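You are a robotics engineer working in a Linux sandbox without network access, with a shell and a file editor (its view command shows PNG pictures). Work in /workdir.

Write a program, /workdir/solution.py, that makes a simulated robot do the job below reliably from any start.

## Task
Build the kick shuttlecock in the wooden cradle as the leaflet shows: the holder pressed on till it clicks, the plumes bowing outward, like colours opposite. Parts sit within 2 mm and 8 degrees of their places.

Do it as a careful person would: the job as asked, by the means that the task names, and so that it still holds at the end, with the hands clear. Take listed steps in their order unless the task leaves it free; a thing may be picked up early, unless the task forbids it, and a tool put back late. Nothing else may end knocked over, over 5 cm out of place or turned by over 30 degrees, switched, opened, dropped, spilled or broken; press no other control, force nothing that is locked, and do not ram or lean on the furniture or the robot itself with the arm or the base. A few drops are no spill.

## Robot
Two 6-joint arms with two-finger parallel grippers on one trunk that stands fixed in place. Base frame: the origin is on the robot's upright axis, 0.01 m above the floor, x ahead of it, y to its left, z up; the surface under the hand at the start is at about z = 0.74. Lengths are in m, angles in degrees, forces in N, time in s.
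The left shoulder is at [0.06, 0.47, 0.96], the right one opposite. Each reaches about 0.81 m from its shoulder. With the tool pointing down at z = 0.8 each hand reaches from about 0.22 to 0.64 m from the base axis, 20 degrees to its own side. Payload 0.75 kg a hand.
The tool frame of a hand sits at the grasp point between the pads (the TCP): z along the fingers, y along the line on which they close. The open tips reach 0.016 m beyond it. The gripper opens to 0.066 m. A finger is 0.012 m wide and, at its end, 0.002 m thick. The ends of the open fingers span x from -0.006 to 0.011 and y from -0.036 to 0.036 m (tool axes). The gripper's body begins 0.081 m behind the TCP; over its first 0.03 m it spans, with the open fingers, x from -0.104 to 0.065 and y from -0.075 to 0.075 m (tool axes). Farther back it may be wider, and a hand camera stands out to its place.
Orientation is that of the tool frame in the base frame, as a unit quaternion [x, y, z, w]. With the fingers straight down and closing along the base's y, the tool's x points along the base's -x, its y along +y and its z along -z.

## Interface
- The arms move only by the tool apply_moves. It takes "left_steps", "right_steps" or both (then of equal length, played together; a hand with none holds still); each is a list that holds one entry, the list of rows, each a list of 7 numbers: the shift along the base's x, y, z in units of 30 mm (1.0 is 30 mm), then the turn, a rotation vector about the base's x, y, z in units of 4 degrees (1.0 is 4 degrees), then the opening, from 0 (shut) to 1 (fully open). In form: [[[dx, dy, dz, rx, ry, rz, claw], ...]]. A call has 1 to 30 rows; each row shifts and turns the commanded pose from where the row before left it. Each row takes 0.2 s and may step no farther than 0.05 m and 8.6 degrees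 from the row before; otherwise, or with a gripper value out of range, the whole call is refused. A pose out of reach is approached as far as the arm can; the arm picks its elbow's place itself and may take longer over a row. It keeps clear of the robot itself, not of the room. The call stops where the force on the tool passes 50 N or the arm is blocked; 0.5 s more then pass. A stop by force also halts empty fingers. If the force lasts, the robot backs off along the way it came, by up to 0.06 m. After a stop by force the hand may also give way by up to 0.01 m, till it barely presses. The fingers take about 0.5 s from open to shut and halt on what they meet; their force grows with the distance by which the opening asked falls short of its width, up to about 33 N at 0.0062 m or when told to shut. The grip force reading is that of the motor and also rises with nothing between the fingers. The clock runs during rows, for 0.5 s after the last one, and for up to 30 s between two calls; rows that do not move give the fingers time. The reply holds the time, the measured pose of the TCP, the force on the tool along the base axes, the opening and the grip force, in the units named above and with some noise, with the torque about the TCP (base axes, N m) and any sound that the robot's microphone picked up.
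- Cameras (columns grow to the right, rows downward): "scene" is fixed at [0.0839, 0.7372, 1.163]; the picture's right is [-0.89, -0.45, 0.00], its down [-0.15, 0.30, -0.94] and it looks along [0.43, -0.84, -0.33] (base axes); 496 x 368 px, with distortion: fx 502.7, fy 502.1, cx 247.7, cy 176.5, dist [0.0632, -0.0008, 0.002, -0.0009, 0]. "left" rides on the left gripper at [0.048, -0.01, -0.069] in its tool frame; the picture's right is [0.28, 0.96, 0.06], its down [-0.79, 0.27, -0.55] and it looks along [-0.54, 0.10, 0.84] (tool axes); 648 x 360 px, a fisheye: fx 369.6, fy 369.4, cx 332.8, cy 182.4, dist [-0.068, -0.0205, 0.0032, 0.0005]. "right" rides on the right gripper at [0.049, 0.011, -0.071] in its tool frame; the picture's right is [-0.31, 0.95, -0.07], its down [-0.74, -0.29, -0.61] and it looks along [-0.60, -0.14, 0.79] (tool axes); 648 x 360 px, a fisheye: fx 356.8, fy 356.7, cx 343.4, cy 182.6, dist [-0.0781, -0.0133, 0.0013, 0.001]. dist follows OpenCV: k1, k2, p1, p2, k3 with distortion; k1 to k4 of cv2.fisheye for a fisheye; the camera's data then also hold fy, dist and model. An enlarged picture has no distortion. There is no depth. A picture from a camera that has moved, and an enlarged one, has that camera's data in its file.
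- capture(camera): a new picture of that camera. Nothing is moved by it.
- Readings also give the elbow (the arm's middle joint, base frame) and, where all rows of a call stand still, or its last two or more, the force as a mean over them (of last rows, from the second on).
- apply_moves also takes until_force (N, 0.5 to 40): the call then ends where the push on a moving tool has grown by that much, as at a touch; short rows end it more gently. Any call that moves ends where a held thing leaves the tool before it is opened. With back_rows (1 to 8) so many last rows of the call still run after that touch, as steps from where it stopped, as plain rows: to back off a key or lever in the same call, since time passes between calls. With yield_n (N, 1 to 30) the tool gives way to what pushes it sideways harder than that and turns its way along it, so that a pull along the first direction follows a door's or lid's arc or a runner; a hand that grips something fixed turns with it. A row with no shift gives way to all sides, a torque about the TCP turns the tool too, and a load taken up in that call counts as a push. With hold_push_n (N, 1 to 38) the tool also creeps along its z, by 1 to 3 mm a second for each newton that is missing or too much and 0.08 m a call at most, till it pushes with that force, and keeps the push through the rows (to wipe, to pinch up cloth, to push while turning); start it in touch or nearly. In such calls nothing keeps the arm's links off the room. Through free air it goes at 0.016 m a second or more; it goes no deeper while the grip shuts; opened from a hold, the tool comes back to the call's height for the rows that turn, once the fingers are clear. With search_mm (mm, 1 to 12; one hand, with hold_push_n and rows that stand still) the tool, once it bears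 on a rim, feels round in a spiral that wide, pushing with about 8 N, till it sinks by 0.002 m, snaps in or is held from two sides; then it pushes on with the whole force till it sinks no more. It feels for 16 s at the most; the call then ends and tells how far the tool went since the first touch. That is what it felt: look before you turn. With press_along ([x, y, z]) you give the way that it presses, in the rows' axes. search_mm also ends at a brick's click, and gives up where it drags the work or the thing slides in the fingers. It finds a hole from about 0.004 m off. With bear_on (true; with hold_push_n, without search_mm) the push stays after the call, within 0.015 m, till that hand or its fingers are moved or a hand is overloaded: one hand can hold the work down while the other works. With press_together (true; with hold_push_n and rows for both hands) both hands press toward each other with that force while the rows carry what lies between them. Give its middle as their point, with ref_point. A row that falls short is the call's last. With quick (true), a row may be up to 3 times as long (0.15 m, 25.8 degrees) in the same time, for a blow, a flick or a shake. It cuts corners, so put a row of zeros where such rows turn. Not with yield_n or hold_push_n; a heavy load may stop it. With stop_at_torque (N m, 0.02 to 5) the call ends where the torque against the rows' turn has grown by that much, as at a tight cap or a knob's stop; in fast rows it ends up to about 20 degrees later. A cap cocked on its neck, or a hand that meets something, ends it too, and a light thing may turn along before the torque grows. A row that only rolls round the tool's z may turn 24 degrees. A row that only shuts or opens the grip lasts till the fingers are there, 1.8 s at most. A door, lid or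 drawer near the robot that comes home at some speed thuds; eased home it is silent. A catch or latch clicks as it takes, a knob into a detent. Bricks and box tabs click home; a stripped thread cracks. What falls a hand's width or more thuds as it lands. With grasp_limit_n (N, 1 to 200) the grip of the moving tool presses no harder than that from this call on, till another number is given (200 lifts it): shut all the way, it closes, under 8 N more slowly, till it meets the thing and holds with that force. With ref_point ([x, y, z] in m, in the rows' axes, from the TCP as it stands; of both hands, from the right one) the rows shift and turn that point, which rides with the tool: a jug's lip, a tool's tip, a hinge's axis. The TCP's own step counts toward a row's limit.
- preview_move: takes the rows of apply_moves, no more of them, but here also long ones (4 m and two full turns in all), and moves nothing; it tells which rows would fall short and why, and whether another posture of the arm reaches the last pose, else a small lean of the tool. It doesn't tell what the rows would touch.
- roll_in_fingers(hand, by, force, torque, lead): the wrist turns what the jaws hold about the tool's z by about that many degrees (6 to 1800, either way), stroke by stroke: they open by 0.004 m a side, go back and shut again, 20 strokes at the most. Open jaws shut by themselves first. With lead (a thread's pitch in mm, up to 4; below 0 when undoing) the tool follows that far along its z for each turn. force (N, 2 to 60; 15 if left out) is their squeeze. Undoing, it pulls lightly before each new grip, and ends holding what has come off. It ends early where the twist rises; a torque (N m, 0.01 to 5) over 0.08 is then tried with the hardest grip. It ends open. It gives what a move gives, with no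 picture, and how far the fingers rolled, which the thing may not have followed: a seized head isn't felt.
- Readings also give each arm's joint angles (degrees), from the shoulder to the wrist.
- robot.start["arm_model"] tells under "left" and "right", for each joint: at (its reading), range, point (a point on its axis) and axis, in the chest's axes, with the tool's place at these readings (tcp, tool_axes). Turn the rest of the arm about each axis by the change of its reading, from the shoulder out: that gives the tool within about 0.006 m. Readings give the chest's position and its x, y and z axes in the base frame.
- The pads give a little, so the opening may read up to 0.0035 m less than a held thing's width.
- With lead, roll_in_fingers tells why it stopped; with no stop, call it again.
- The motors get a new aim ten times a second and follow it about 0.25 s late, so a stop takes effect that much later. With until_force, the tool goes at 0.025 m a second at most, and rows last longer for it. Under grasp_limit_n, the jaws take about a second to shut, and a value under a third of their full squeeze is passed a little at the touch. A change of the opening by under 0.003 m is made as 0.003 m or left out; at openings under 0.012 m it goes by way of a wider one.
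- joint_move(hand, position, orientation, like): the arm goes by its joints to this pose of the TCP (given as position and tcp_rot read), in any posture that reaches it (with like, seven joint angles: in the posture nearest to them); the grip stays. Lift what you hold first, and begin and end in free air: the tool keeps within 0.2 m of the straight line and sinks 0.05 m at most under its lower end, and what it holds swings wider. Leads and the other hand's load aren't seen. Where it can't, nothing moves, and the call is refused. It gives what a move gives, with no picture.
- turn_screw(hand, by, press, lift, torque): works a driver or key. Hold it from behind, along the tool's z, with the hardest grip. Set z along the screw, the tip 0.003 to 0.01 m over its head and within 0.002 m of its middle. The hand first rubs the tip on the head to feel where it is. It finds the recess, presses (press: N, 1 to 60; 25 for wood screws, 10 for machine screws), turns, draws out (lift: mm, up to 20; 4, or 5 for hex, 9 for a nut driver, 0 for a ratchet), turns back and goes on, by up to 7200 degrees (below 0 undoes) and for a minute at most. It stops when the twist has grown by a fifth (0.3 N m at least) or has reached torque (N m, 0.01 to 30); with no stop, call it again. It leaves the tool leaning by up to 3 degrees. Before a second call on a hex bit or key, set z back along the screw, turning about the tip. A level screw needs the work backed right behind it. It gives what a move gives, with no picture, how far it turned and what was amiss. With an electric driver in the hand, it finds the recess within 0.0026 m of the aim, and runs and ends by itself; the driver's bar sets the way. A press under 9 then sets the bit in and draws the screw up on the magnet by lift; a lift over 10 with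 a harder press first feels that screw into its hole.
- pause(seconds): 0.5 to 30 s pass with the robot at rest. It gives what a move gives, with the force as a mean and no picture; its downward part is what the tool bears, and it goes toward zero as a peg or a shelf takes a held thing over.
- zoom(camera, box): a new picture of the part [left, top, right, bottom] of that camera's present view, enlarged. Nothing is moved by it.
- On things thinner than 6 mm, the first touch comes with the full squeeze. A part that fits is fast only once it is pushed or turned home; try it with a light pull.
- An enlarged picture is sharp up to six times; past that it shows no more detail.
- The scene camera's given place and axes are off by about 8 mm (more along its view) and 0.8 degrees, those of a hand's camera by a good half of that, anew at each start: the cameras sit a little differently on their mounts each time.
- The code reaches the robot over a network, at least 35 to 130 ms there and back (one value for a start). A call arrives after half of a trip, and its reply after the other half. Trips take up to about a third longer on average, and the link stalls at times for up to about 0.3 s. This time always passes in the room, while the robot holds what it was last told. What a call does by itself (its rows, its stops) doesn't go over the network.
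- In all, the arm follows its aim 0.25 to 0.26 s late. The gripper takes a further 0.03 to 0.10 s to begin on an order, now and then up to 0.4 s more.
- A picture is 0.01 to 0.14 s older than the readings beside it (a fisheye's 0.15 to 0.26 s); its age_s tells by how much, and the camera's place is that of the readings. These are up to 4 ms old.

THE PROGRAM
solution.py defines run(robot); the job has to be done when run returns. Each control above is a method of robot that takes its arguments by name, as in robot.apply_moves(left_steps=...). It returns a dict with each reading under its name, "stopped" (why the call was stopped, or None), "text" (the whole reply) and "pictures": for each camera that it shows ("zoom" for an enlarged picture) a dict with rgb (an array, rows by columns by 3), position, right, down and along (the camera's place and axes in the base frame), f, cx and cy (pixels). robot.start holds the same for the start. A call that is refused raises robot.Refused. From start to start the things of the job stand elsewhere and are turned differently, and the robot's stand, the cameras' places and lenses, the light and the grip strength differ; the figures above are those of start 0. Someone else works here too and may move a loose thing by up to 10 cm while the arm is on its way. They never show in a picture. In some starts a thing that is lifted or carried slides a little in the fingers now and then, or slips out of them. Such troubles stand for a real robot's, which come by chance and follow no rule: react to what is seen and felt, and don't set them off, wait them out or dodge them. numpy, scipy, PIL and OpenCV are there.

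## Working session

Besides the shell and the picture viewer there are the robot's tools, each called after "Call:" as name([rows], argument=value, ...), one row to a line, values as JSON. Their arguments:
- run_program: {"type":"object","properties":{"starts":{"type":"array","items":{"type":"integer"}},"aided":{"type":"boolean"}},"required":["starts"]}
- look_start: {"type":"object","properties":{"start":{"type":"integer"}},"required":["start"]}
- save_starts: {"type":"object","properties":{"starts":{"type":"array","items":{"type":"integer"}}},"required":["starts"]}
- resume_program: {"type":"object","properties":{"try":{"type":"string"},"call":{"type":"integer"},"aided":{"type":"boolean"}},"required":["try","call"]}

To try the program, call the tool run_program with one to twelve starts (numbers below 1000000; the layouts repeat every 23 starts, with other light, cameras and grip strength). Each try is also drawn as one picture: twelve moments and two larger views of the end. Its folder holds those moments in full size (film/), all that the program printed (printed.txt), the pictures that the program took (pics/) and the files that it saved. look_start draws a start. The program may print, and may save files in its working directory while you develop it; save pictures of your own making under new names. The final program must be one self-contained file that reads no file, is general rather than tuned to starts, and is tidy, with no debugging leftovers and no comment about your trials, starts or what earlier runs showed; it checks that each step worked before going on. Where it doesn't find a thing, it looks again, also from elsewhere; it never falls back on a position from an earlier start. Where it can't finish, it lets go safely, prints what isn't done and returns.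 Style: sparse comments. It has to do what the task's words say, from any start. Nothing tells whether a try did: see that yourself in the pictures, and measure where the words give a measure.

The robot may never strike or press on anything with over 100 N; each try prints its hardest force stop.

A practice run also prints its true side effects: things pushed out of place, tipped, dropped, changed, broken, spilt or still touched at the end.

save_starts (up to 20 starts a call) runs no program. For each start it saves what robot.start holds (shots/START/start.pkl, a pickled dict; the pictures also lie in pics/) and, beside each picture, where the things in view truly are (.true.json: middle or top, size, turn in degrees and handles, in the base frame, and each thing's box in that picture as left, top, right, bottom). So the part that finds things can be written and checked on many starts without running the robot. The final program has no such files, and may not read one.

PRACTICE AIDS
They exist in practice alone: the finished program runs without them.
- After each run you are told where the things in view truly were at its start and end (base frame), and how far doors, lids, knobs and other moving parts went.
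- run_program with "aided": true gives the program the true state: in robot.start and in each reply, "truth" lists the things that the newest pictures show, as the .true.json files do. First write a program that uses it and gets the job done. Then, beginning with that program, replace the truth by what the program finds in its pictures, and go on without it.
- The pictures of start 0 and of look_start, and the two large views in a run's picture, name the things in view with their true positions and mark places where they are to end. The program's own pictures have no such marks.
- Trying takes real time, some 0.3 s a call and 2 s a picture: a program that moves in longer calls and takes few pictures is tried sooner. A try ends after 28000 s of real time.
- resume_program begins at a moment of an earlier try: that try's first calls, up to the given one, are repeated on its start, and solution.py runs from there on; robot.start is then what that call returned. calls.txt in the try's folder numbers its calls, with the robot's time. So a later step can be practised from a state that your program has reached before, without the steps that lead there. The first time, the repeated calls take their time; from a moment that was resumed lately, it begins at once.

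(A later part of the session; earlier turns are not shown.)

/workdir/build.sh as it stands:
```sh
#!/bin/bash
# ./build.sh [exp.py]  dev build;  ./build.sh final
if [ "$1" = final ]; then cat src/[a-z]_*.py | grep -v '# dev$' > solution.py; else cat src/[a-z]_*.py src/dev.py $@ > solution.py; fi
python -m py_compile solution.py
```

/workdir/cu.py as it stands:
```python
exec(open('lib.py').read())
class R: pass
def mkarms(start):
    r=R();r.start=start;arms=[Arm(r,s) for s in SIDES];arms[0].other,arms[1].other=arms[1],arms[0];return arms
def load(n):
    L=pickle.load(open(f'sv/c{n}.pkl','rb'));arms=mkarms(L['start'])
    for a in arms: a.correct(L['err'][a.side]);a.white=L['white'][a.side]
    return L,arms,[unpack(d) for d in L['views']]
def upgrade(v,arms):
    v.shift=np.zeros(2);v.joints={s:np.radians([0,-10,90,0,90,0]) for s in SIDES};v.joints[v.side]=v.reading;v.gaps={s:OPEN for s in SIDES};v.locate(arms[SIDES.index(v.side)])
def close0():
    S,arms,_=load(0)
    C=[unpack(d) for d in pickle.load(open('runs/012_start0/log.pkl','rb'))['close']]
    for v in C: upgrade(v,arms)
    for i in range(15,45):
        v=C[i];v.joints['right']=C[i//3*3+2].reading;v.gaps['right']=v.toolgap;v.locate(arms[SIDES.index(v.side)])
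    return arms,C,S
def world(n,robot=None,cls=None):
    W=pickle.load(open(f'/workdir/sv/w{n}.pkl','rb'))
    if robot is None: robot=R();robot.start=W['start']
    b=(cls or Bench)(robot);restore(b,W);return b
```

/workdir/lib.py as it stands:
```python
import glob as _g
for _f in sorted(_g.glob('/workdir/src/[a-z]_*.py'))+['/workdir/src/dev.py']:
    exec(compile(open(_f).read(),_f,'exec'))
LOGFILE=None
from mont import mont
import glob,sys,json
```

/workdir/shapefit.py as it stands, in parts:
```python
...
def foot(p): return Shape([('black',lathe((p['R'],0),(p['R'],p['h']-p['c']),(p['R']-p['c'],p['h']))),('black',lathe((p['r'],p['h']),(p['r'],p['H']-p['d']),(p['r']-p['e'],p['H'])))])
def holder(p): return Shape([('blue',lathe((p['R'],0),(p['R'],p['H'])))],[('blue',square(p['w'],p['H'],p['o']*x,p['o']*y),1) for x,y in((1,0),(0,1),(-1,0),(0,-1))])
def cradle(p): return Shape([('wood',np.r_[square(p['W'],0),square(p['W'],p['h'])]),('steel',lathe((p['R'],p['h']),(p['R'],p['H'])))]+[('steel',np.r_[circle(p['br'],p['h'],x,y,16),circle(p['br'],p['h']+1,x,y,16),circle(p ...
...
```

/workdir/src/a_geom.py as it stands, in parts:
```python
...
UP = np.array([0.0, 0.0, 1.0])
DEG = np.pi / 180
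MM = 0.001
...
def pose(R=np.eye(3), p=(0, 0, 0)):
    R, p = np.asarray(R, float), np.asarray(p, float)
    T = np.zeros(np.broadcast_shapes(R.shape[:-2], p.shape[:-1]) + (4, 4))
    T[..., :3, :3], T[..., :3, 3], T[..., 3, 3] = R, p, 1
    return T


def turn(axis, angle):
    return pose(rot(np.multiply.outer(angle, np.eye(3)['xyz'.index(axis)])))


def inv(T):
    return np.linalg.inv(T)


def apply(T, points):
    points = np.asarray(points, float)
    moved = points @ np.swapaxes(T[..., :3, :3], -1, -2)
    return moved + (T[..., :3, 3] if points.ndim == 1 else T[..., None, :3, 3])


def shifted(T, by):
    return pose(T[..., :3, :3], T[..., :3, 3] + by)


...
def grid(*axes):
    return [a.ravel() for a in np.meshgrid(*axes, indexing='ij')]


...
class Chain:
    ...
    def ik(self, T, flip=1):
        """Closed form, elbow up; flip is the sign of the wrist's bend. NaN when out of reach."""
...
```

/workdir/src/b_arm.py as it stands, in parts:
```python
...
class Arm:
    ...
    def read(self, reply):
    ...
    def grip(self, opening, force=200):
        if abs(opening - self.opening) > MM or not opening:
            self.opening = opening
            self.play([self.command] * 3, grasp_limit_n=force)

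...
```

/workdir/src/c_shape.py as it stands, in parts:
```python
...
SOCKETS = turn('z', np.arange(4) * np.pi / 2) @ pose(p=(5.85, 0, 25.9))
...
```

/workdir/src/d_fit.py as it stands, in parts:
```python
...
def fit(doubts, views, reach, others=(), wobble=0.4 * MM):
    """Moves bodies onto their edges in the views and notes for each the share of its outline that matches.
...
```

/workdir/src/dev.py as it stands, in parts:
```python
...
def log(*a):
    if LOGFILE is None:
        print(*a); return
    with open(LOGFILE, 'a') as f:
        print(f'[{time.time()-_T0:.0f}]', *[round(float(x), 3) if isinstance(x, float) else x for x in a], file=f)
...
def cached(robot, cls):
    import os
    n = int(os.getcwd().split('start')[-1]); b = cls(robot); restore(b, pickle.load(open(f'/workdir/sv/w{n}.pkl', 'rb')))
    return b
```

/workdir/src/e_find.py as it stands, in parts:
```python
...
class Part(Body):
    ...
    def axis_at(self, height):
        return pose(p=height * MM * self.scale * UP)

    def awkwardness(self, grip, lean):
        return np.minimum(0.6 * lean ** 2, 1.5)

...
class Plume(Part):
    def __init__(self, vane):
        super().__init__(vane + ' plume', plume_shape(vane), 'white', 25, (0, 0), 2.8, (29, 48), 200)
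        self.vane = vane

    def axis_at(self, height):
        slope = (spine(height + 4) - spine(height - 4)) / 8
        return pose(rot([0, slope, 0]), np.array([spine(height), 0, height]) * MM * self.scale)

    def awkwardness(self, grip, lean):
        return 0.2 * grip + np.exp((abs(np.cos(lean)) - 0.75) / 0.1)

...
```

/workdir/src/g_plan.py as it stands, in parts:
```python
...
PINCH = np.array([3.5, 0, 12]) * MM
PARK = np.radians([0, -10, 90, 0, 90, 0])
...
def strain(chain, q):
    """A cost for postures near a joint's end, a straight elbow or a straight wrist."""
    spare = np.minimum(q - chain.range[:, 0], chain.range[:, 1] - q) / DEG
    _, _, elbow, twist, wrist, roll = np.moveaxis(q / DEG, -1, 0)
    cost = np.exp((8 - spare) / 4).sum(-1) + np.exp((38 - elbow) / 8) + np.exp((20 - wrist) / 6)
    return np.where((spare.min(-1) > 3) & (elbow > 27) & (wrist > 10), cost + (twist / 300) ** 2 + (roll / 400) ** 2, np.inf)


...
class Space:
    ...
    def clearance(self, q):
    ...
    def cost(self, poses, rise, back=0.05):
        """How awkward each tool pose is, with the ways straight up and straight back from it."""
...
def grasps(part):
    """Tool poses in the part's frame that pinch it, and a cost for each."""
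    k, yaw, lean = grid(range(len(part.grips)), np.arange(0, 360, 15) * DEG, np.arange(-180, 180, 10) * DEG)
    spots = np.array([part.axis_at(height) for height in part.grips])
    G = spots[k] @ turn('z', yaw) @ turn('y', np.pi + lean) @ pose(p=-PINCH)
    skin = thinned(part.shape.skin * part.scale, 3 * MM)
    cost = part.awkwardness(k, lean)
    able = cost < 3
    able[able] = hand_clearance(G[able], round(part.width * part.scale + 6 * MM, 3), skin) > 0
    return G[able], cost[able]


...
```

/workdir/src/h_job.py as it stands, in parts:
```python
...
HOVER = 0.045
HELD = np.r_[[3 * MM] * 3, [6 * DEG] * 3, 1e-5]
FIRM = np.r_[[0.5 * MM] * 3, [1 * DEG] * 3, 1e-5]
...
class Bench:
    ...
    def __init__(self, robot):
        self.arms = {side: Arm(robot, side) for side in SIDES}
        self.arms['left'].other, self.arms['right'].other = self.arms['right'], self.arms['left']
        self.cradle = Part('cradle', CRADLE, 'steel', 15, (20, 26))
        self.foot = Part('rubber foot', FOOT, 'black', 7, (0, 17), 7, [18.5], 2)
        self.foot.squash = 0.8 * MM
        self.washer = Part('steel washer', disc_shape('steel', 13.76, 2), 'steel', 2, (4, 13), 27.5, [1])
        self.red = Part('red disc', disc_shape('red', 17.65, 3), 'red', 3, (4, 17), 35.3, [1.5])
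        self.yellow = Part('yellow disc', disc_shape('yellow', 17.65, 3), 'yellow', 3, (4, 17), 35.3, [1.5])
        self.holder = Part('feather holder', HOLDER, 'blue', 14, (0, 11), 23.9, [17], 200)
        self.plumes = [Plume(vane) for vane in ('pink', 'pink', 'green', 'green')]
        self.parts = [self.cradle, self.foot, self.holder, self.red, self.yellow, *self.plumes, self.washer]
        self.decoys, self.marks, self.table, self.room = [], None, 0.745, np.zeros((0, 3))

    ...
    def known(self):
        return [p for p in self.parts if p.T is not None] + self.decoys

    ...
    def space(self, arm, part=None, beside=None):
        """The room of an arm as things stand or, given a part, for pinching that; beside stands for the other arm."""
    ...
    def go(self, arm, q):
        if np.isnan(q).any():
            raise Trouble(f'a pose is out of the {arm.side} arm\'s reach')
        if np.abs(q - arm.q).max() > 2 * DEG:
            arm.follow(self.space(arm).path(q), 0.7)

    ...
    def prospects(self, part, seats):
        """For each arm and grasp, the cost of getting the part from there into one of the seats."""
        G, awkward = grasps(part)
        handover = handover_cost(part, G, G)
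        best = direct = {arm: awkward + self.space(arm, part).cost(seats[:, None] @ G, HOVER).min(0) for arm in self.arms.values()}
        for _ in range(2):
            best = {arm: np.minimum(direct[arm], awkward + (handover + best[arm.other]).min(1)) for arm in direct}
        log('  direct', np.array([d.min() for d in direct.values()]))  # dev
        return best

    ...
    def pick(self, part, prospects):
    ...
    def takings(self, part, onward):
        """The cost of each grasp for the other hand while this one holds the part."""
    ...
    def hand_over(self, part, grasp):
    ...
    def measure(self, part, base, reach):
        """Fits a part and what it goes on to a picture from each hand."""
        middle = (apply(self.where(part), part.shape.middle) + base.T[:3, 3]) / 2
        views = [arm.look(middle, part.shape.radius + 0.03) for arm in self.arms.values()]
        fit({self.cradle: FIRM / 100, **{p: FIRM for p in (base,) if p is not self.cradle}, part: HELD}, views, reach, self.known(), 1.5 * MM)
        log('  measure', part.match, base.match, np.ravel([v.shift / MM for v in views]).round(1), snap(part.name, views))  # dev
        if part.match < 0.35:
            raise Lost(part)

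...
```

View /workdir/v/a.png

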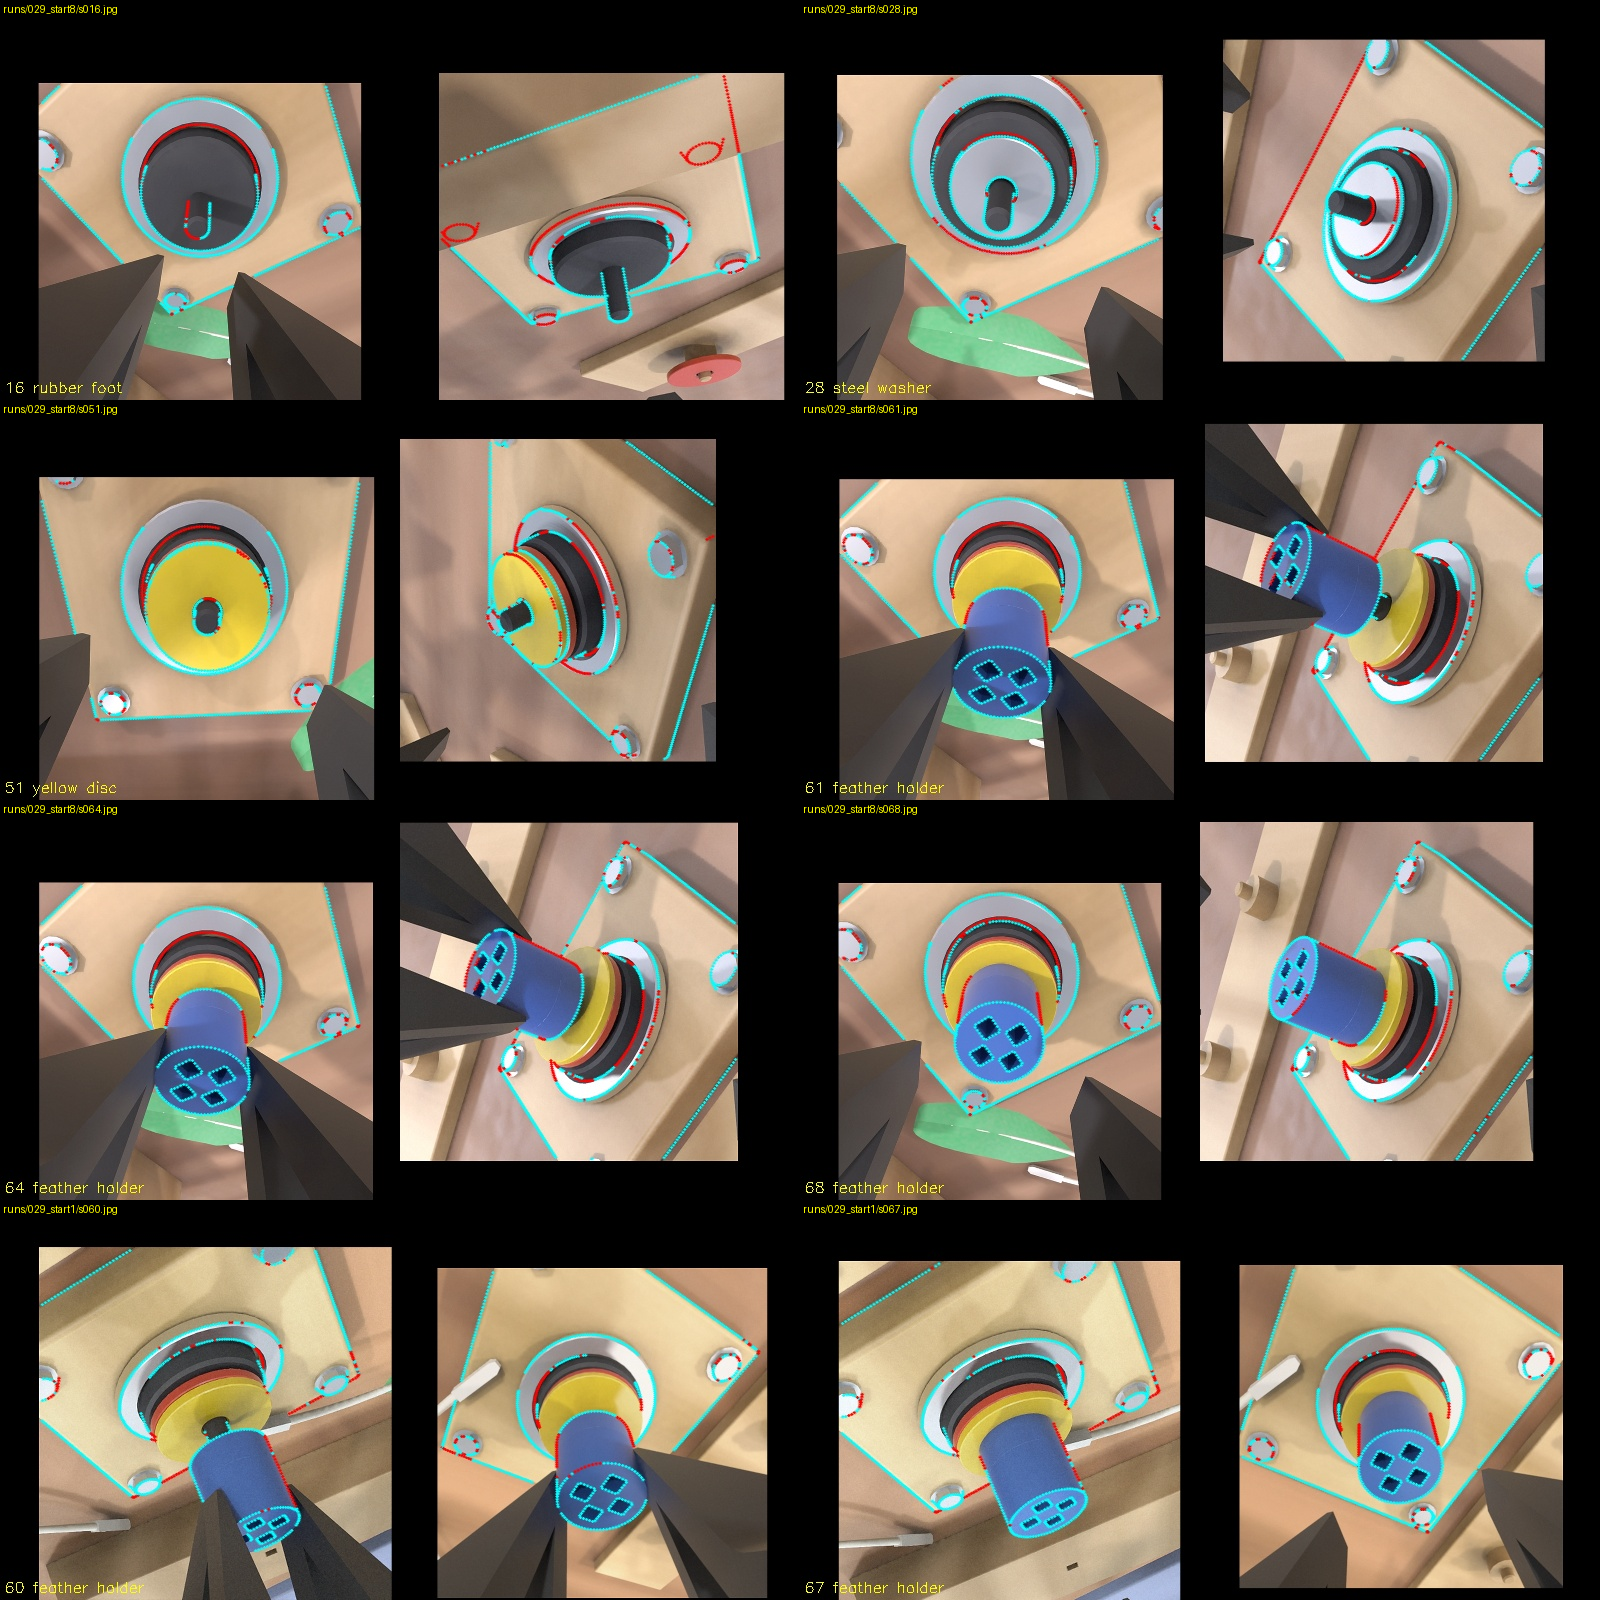

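```bash
cd /workdir; python - <<'E'
p='src/e_find.py';s=open(p).read()
s=s.replace("def awkwardness(self, grip, lean):\n        return np.minimum","def awkwardness(self, height, yaw, lean):\n        return np.minimum")
s=s.replace("""    def awkwardness(self, grip, lean):
        return 0.2 * grip + np.exp((abs(np.cos(lean)) - 0.75) / 0.1)""","""    def awkwardness(self, height, yaw, lean):
        on_corners = (height < 20) & (abs(np.sin(2 * yaw)) > 0.1)
        return abs(height - 29) / 100 + np.exp((abs(np.cos(lean)) - 0.75) / 0.1) + 9 * on_corners""").replace("(29, 48), 200","(11, 29, 48), 200")
open(p,'w').write(s)
p='src/g_plan.py';s=open(p).read()
s=s.replace("""    k, yaw, lean = grid(range(len(part.grips)), np.arange(0, 360, 15) * DEG, np.arange(-180, 180, 10) * DEG)
    spots = np.array([part.axis_at(height) for height in part.grips])
    G = spots[k] @ turn""","""    height, yaw, lean = grid(part.grips, np.arange(0, 360, 15) * DEG, np.arange(-180, 180, 10) * DEG)
    G = np.array([part.axis_at(h) for h in height]) @ turn""").replace("part.awkwardness(k, lean)","part.awkwardness(height, yaw, lean)")
open(p,'w').write(s)
p='src/h_job.py';s=open(p).read()
s=s.replace("        for _ in range(2):\n            best","        for _ in range(3):\n            best")
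s=s.replace("fit({self.cradle: FIRM / 100, **{p: FIRM for p in (base,) if p is not self.cradle}, part: HELD}, views, reach, self.known(), 1.5 * MM)",
"doubts = {p: FIRM if p is self.holder else FIRM / 100 for p in (self.cradle, self.foot, self.yellow, self.holder) if p.seated}\n        fit({**doubts, part: HELD}, views, reach, self.known(), 1.5 * MM)")
s=s.replace("        self.foot.squash = 0.8 * MM\n","        self.foot.squash, self.cradle.seated = 0.8 * MM, True\n")
open(p,'w').write(s)
E
cat > t21.py <<'E'
exec(open('cu.py').read())
for n in (1,17,8):
    b=world(n);s=b.foot.scale*MM
    b.cradle.T=b.cradle.T@turn('z',-np.round(np.arctan2(b.cradle.T[1,0],b.cradle.T[0,0])/(np.pi/2))*np.pi/2)
    for p,z in ((b.foot,12),(b.washer,21),(b.red,23),(b.yellow,26),(b.holder,29)):p.T=shifted(b.cradle.T,z*s*UP)
    S=b.holder.T@pose(SOCKETS[:,:3,:3],(SOCKETS[:,:3,3]-17*UP)*s)
    b.plumes[0].T,b.plumes[1].T=S[1],S[3];p=b.plumes[2];G,aw=grasps(p)
    for sock in (0,2):
      for a in b.arms.values():
        sp=b.space(a,p);c=sp.cost(S[sock]@G,HOVER)+aw;h=apply(G,PINCH)[:,2]/s
        for hh in (29,48):
          for k in np.argsort(c+99*(abs(h-hh)>2))[:2]:
            if c[k]>30:continue
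            T=S[sock]@G[k];q=a.chain.ik(T);z=T[:3,2]
            print(n,sock,a.side,hh,f'{c[k]:.1f} az {np.degrees(np.arctan2(z[1],z[0])):.0f} pitch {np.degrees(np.arcsin(-z[2])):.0f} camup {T[2,0]>0} strain {strain(a.chain,q):.1f} clr {sp.clearance(q[None])[0]/MM:.1f}',(q/DEG).round())
E
python t21.py
cat > exp/e3.py <<'E'
def run(robot):
    import traceback
    b=cached(robot,Bench)
    for p in b.plumes[::2]:
      try:
        T0=p.T;G,aw=grasps(p)
        b.pick(p,{a:aw for a in b.arms.values()})
        for h in (0,11):
            c=b.takings(p,aw+(abs(apply(G,PINCH)[:,2]/MM-h)>2));log('taking',c.min(),apply(G[c.argmin()],PINCH)/MM,G[c.argmin()][:3,2],'from',apply(inv(p.T),PINCH)/MM,inv(p.T)[:3,2])
            b.hand_over(p,G[c.argmin()])
        for a in b.arms.values():
            if a.side!=p.hand: b.go(a,PARK)
        arm=b.arms[p.hand];arm.grip(p.opening);p.T=p.hand=None
      except Exception: log(traceback.format_exc()[-400:]);break
E
./build.sh exp/e3.py
```

```text
1 0 left 29 4.1 az -71 pitch 12 camup False strain 0.7 clr -1.4 [  49.   56.   80.  144.   39. -153.]
1 0 left 29 4.7 az -72 pitch 22 camup False strain 0.7 clr -1.6 [  49.   52.   79.  129.   27. -138.]
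1 0 left 48 4.8 az -71 pitch 5 camup False strain 0.7 clr -0.1 [  48.   56.   81.  149.   46. -151.]
1 0 left 48 7.3 az -73 pitch 15 camup False strain 0.5 clr -2.2 [  48.   52.   80.  136.   35. -140.]
1 0 right 29 5.8 az -11 pitch 13 camup False strain 0.3 clr -1.4 [ 66.  51.  91. -95.  72. 142.]
1 0 right 29 5.9 az 20 pitch 23 camup False strain 0.5 clr -2.4 [  57.   37.  114. -133.   47.  159.]
1 0 right 48 6.4 az 110 pitch 5 camup False strain 0.5 clr -1.4 [  22.   58.   77.   84.   86. -125.]
1 0 right 48 7.0 az 37 pitch 27 camup True strain 1.1 clr 0.1 [  48.   31.  119. -166.   35.   -0.]
1 2 left 29 3.6 az -26 pitch 17 camup False strain 0.5 clr -1.3 [  68.   56.   73. -109.   42.  129.]
1 2 left 29 3.7 az -25 pitch 27 camup False strain 0.4 clr -1.3 [ 66.  54.  71. -89.  36. 111.]
1 2 left 48 2.1 az -25 pitch 11 camup False strain 0.5 clr 1.3 [  68.   56.   75. -115.   48.  133.]
1 2 left 48 2.2 az -25 pitch 21 camup True strain 0.3 clr 1.1 [  68.   54.   74. -101.   40.  -60.]
1 2 right 29 2.3 az -11 pitch 7 camup False strain 0.4 clr 0.5 [ 68.  54.  91. -98.  78. 146.]
1 2 right 29 2.6 az -11 pitch 17 camup False strain 0.3 clr -0.3 [ 67.  49.  92. -91.  70. 140.]
1 2 right 48 1.4 az -11 pitch 1 camup False strain 0.4 clr 3.0 [  69.   55.   90. -101.   84.  147.]
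1 2 right 48 1.5 az -11 pitch 11 camup False strain 0.3 clr 2.2 [ 68.  49.  93. -95.  75. 142.]
17 0 left 29 7.7 az -72 pitch 21 camup False strain 3.9 clr -1.6 [ 47.  66.  47.  94.  22. -93.]
17 0 left 29 8.8 az -42 pitch 12 camup False strain 3.7 clr -2.6 [  57.   66.   54. -126.   23.  142.]
17 0 left 48 8.8 az -42 pitch 8 camup False strain 2.9 clr -1.0 [  57.   65.   55. -133.   27.  151.]
17 0 left 48 9.8 az -75 pitch 24 camup True strain 3.2 clr -2.0 [ 46.  65.  44.  78.  25. 109.]
17 0 right 29 5.5 az 49 pitch 21 camup False strain 1.5 clr -1.7 [  29.   33.  120.  151.   43. -167.]
17 0 right 29 5.7 az 50 pitch 31 camup False strain 0.7 clr -1.8 [  29.   29.  117.  140.   27. -156.]
17 0 right 48 6.1 az 20 pitch 18 camup True strain 0.3 clr -1.0 [  45.   33.  120. -147.   47.  -13.]
17 0 right 48 6.9 az 49 pitch 5 camup False strain 1.7 clr -0.3 [  28.   40.  121.  156.   66. -168.]
17 2 left 29 6.1 az -41 pitch 17 camup False strain 2.4 clr -1.4 [  59.   63.   56. -112.   21.  126.]
17 2 left 29 6.5 az -41 pitch 27 camup True strain 2.8 clr -1.5 [ 58.  62.  52. -68.  18. -97.]
17 2 left 48 4.5 az -40 pitch 11 camup False strain 1.6 clr 1.0 [  59.   62.   59. -123.   27.  134.]
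17 2 left 48 4.8 az -39 pitch 21 camup True strain 1.8 clr 1.6 [ 59.  60.  56. -91.  20. -77.]
17 2 right 29 2.1 az -11 pitch 7 camup False strain 0.3 clr 0.6 [  59.   49.  100. -104.   73.  146.]
17 2 right 29 2.4 az -11 pitch 17 camup False strain 0.2 clr -0.1 [ 58.  43. 101. -97.  63. 140.]
17 2 right 48 1.2 az -11 pitch -0 camup False strain 0.3 clr 3.3 [  60.   49.  100. -107.   79.  147.]
17 2 right 48 1.3 az -11 pitch 10 camup False strain 0.3 clr 2.4 [  59.   43.  102. -101.   69.  142.]
8 0 left 29 4.1 az -61 pitch 12 camup False strain 0.6 clr -1.3 [  24.   45.  110.  142.   58. -161.]
8 0 left 29 4.3 az -62 pitch 22 camup False strain 0.4 clr -1.6 [  24.   40.  109.  134.   45. -153.]
8 0 left 48 4.9 az -61 pitch 5 camup False strain 0.5 clr -0.0 [  23.   45.  110.  144.   65. -156.]
8 0 left 48 6.1 az -49 pitch 27 camup True strain 0.5 clr 0.3 [ 30.  33. 114. 155.  32.  24.]
8 0 right 29 8.8 az 30 pitch 23 camup False strain 3.3 clr -2.4 [ 60.  66.  49. -88.  30. 107.]
8 0 right 29 9.9 az 30 pitch 33 camup True strain 3.5 clr -2.8 [  59.   66.   44.  -57.   31. -102.]
8 0 right 48 9.5 az 30 pitch 18 camup True strain 2.3 clr -2.4 [  60.   65.   53. -100.   31.  -57.]
8 0 right 48 9.9 az 30 pitch 18 camup False strain 2.2 clr -1.0 [ 60.  64.  52. -99.  30. 121.]
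8 2 left 29 2.2 az -1 pitch 7 camup False strain 0.4 clr 0.5 [  55.   49.  103. -113.   68.  155.]
8 2 left 29 2.6 az -1 pitch 17 camup False strain 0.3 clr -0.4 [  54.   44.  104. -107.   56.  148.]
8 2 left 48 1.4 az -1 pitch 1 camup False strain 0.4 clr 3.2 [  56.   50.  103. -116.   74.  156.]
8 2 left 48 1.5 az -1 pitch 11 camup False strain 0.3 clr 2.2 [  55.   44.  105. -111.   63.  151.]
8 2 right 29 6.9 az 28 pitch 28 camup True strain 2.6 clr -2.0 [ 61.  65.  49. -75.  32. -86.]
8 2 right 29 7.0 az 29 pitch 18 camup False strain 3.1 clr -1.8 [  62.   66.   53. -101.   34.  119.]
8 2 right 48 5.0 az 27 pitch 22 camup True strain 1.8 clr 1.1 [ 62.  64.  52. -88.  34. -76.]
8 2 right 48 5.2 az 27 pitch 22 camup False strain 1.8 clr 0.7 [ 62.  63.  51. -86.  34. 101.]
```

Call:
run_program(starts=[2,14])

```text
start 2: the program ran to its end; ended at 23 s after 15 calls; force stops 0; side effects: kick feather is still touched; picture: runs/030_start2/film.png
truly, at the start (base frame, m): rubber foot middle [0.503, 0.018, 0.762], turned -94.0 degrees; steel washer middle [0.465, 0.093, 0.768], turned 125.0 degrees; red disc middle [0.398, 0.092, 0.768], turned 106.0 degrees; yellow disc middle [0.533, 0.095, 0.768], turned 99.0 degrees; pink plume middle [0.586, -0.189, 0.755], turned 61.0 degrees; green plume middle [0.265, -0.129, 0.755], turned 133.0 degrees; pink plume middle [0.34, 0.03, 0.755], turned -150.0 degrees; green plume middle [0.49, -0.072, 0.755], turned 81.0 degrees; feather holder middle [0.3, 0.106, 0.762], turned 52.0 degrees; feather block middle [0.398, -0.156, 0.76], turned -98.0 degrees; peg board middle [0.471, 0.093, 0.761], turned -89.0 degrees; tension disc middle [0.567, 0.215, 0.769], turned 95.0 degrees; tension disc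 middle [0.562, 0.276, 0.769], turned 95.0 degrees; tension buffer middle [0.634, 0.221, 0.764], turned 95.0 degrees; brass pillar middle [0.629, 0.282, 0.773], turned 95.0 degrees; parts board middle [0.636, 0.252, 0.762], turned -85.0 degrees
truly, at the end (base frame, m): rubber foot middle [0.503, 0.018, 0.762], turned -94.0 degrees; steel washer middle [0.465, 0.093, 0.768], turned 125.0 degrees; red disc middle [0.398, 0.092, 0.768], turned 106.0 degrees; yellow disc middle [0.533, 0.095, 0.768], turned 99.0 degrees; pink plume middle [0.586, -0.189, 0.755], turned 61.0 degrees; green plume middle [0.265, -0.129, 0.755], turned 133.0 degrees; pink plume middle [0.34, 0.026, 0.795], turned -145.0 degrees; green plume middle [0.49, -0.072, 0.755], turned 81.0 degrees; feather holder middle [0.3, 0.106, 0.762], turned 52.0 degrees; peg board middle [0.471, 0.093, 0.761], turned -89.0 degrees; feather block middle [0.398, -0.156, 0.76], turned -98.0 degrees; tension disc middle [0.567, 0.215, 0.769], turned 95.0 degrees; tension disc middle [0.562, 0.276, 0.769], turned 95.0 degrees; tension buffer middle [0.634, 0.221, 0.764], turned 95.0 degrees; folded red t-shirt middle [0.489, -0.424, 0.781], turned -96.0 degrees; parts board middle [0.636, 0.252, 0.762], turned -85.0 degrees

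start 14: the program ran to its end; ended at 199 s after 104 calls; force stops 0; side effects: none; picture: runs/030_start14/film.png
truly, at the start (base frame, m): rubber foot middle [0.362, 0.102, 0.769], turned -118.0 degrees; steel washer middle [0.542, 0.052, 0.775], turned -82.0 degrees; red disc middle [0.47, 0.059, 0.776], turned 93.0 degrees; yellow disc middle [0.613, 0.042, 0.776], turned 73.0 degrees; pink plume middle [0.647, -0.213, 0.759], turned 109.0 degrees; green plume middle [0.425, -0.074, 0.759], turned -41.0 degrees; pink plume middle [0.434, -0.249, 0.759], turned 47.0 degrees; green plume middle [0.655, -0.1, 0.759], turned 86.0 degrees; feather holder middle [0.284, -0.216, 0.769], turned -138.0 degrees; feather block middle [0.501, -0.21, 0.767], turned -94.0 degrees; peg board middle [0.547, 0.051, 0.768], turned -97.0 degrees; tension disc middle [0.534, 0.179, 0.777], turned 70.0 degrees; tension disc middle [0.556, 0.241, 0.777], turned 70.0 degrees; tension buffer middle [0.601, 0.155, 0.77], turned 70.0 degrees; folded red t-shirt middle [0.558, -0.485, 0.787], turned -93.0 degrees; folded red t-shirt middle [0.561, -0.481, 0.766], turned -95.0 degrees
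truly, at the end (base frame, m): rubber foot middle [0.362, 0.102, 0.769], turned -118.0 degrees; steel washer middle [0.542, 0.052, 0.775], turned -82.0 degrees; red disc middle [0.47, 0.059, 0.776], turned 93.0 degrees; yellow disc middle [0.613, 0.042, 0.776], turned 73.0 degrees; pink plume middle [0.647, -0.213, 0.759], turned 109.0 degrees; green plume middle [0.395, 0.188, 0.761], turned 32.0 degrees; pink plume middle [0.388, 0.14, 0.761], turned 0.0 degrees; green plume middle [0.655, -0.1, 0.759], turned 86.0 degrees; feather holder middle [0.284, -0.216, 0.769], turned -138.0 degrees; tension disc middle [0.534, 0.179, 0.777], turned 70.0 degrees; peg board middle [0.547, 0.051, 0.768], turned -97.0 degrees; tension buffer middle [0.601, 0.155, 0.77], turned 70.0 degrees; tension disc middle [0.556, 0.241, 0.777], turned 70.0 degrees; parts board middle [0.617, 0.184, 0.769], turned -110.0 degrees; brass pillar middle [0.624, 0.217, 0.78], turned 70.0 degrees; thread guide middle [0.674, 0.129, 0.795], turned 70.0 degrees
```

```bash
cd /workdir; grep -hv "direct\|measure" runs/030_start2/log.txt | head -40| cut -c1-180;  grep -hv "close\|miss" runs/030_start14/log.txt | cut -c1-200
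```

```text
[1] pick pink plume left 0.278 0.017 [ 0.09 -0.17 -0.98] [55.2  46.33 75.24  2.29 45.81  2.75]
[6]   close pink plume 0.812 [-1.35  0.09  3.57  0.04  1.91 -0.64] #1
[8]     miss [-0.34  0.05  0.87] [-4.5  5.4  1.3]
[9]   close pink plume 0.832 [-1.09 -0.18  2.31 -0.02  2.08 -0.71] #2
[10]     miss [ 0.    0.06 -0.44] [-0.2  1.6 -0.5]
[11]   close pink plume 0.84 [-0.56 -0.43  0.71  0.18  1.24 -0.66] #3
[12]     miss [-0.09  0.2  -0.11] [-4.2  6.6  1.7]
[13]   close pink plume 0.842 [-0.45 -0.44 -0.01  0.37  1.36 -0.65] #4
[13]     miss [-0.09  0.45 -0.42] [-4.2  6.6  1.7]
[17]   hold pink plume 0.03 1.3 [ 7.51  1.17 -3.61  2.59 -0.09 -5.41] #5
[17] Traceback (most recent call last):
  File "solution.py", line 1479, in run
    b.pick(p,{a:aw for a in b.arms.values()})
    ~~~~~~^^^^^^^^^^^^^^^^^^^^^^^^^^^^^^^^^^^
  File "solution.py", line 1322, in pick
    self.check_hold(part)
    ~~~~~~~~~~~~~~~^^^^^^
  File "solution.py", line 1307, in check_hold
    raise Lost(part)
<run_path>.Lost: the pink plume is not where it was

[1] pick pink plume right 0.424 0.207 [-0.05  0.5  -0.86] [ 16.64  30.46 111.52  47.09  43.8   -5.48]
[17]   hold pink plume 0.834 1.9 [-3.68 -0.36 -2.88 13.22 -4.95  3.89] #5
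[17] taking 2.713 [ 0.    0.   10.94] [-0.98  0.    0.17] from [ 6.93 -1.1  42.34] [ 0.83 -0.01 -0.56]
[17] handover 0.791 [ 50.96  47.38  90.2  123.52  60.71 -89.34] [ 31.79  30.99 128.25 100.93  71.85  76.66] [0.32 0.09 0.89]
[24]   hold pink plume 0.779 1.9 [ 0.04 -0.57  1.93 -1.59  9.76  0.21] #6
[45]   hold pink plume 0.673 3.0 [-0.14  0.98  0.63  1.31  0.58 -0.84] #11
[45] taking 2.699 [ 2.39  0.   47.74] [ 0.99  0.   -0.16] from [ 0.45 -1.09 10.8 ] [-0.98  0.01  0.17]
[45] handover 0.847 [ 27.11  43.06 116.48 113.84  90.51 103.71] [ 45.69  48.58  76.85 112.96  46.7  -44.02] [0.37 0.12 0.9 ]
[52]   hold pink plume 0.664 3.0 [ 0.35 -1.39 -0.85 -1.85 -1.21  1.  ] #12
[70]   hold pink plume 0.826 1.9 [-0.54 -0.15 -0.29 -3.58  3.63 -0.07] #17
[77]   NOTE 93.9 None ['heard: thud'] ['stopped', 'text', 'heard', 'pictures']
[78] pick green plume right 0.338 0.207 [ 0.28  0.15 -0.95] [ 51.65  43.21  80.78 -11.92  41.51 -14.16]
[93]   hold green plume 0.701 2.7 [-0.82  0.65 -0.39 -1.7  -0.41  0.14] #22
[93] taking 2.702 [ 0.    0.   10.94] [-0.98  0.    0.17] from [ 2.72  0.34 47.17] [ 0.76 -0.46 -0.47]
[93] handover 0.817 [ 34.73  33.15 117.57 121.42  62.45 112.93] [ 43.79  43.61  87.43  86.16  60.52 135.59] [ 0.37 -0.07  0.88]
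[108]   hold green plume 0.435 1.9 [-4.62 -5.06  0.95  1.13 -5.62  5.02] #23
[135]   hold green plume 0.715 3.0 [ 0.11 -0.13 -0.86 -2.97 -0.71  0.15] #28
[135] taking 2.699 [ 2.39  0.   47.74] [ 0.99  0.   -0.16] from [-0.4  -0.06 11.  ] [-0.98 -0.06  0.18]
[135] handover 0.833 [ 27.11  43.06 116.48 113.84  90.51 103.71] [ 46.27  46.98  76.87 108.05  42.47 -39.8 ] [0.37 0.12 0.9 ]
[149]   hold green plume 0.655 3.0 [ 0.16  0.02 -0.25  0.67 -0.16 -0.07] #29
[170]   hold green plume 0.838 1.9 [-0.6  -0.18 -0.27 -2.17  4.18  0.34] #34
```

```bash
cd /workdir; ls; wc -l src/*.py exp/*.py; cat build.sh
```

```text
__pycache__
build.sh
cu.py
exp
lib.py
mont.py
old
pics
plot.py
runs
shapefit.py
shots
solution.py
src
start0
sv
t12.py
t14.py
t15.py
t16.py
t17.py
t18.py
t19.py
t20.py
t21.py
t6.py
v
  169 src/a_geom.py
  354 src/b_arm.py
  118 src/c_shape.py
  172 src/d_fit.py
   56 src/dev.py
  143 src/e_find.py
   68 src/f_room.py
  147 src/g_plan.py
  245 src/h_job.py
   18 exp/e1.py
   12 exp/e2.py
   14 exp/e3.py
   15 exp/fric.py
   18 exp/servo.py
   17 exp/survey.py
 1566 total
#!/bin/bash
# ./build.sh [exp.py]  dev build;  ./build.sh final
if [ "$1" = final ]; then cat src/[a-z]_*.py | grep -v '# dev$' > solution.py; else cat src/[a-z]_*.py src/dev.py $@ > solution.py; fi
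python -m py_compile solution.py
```

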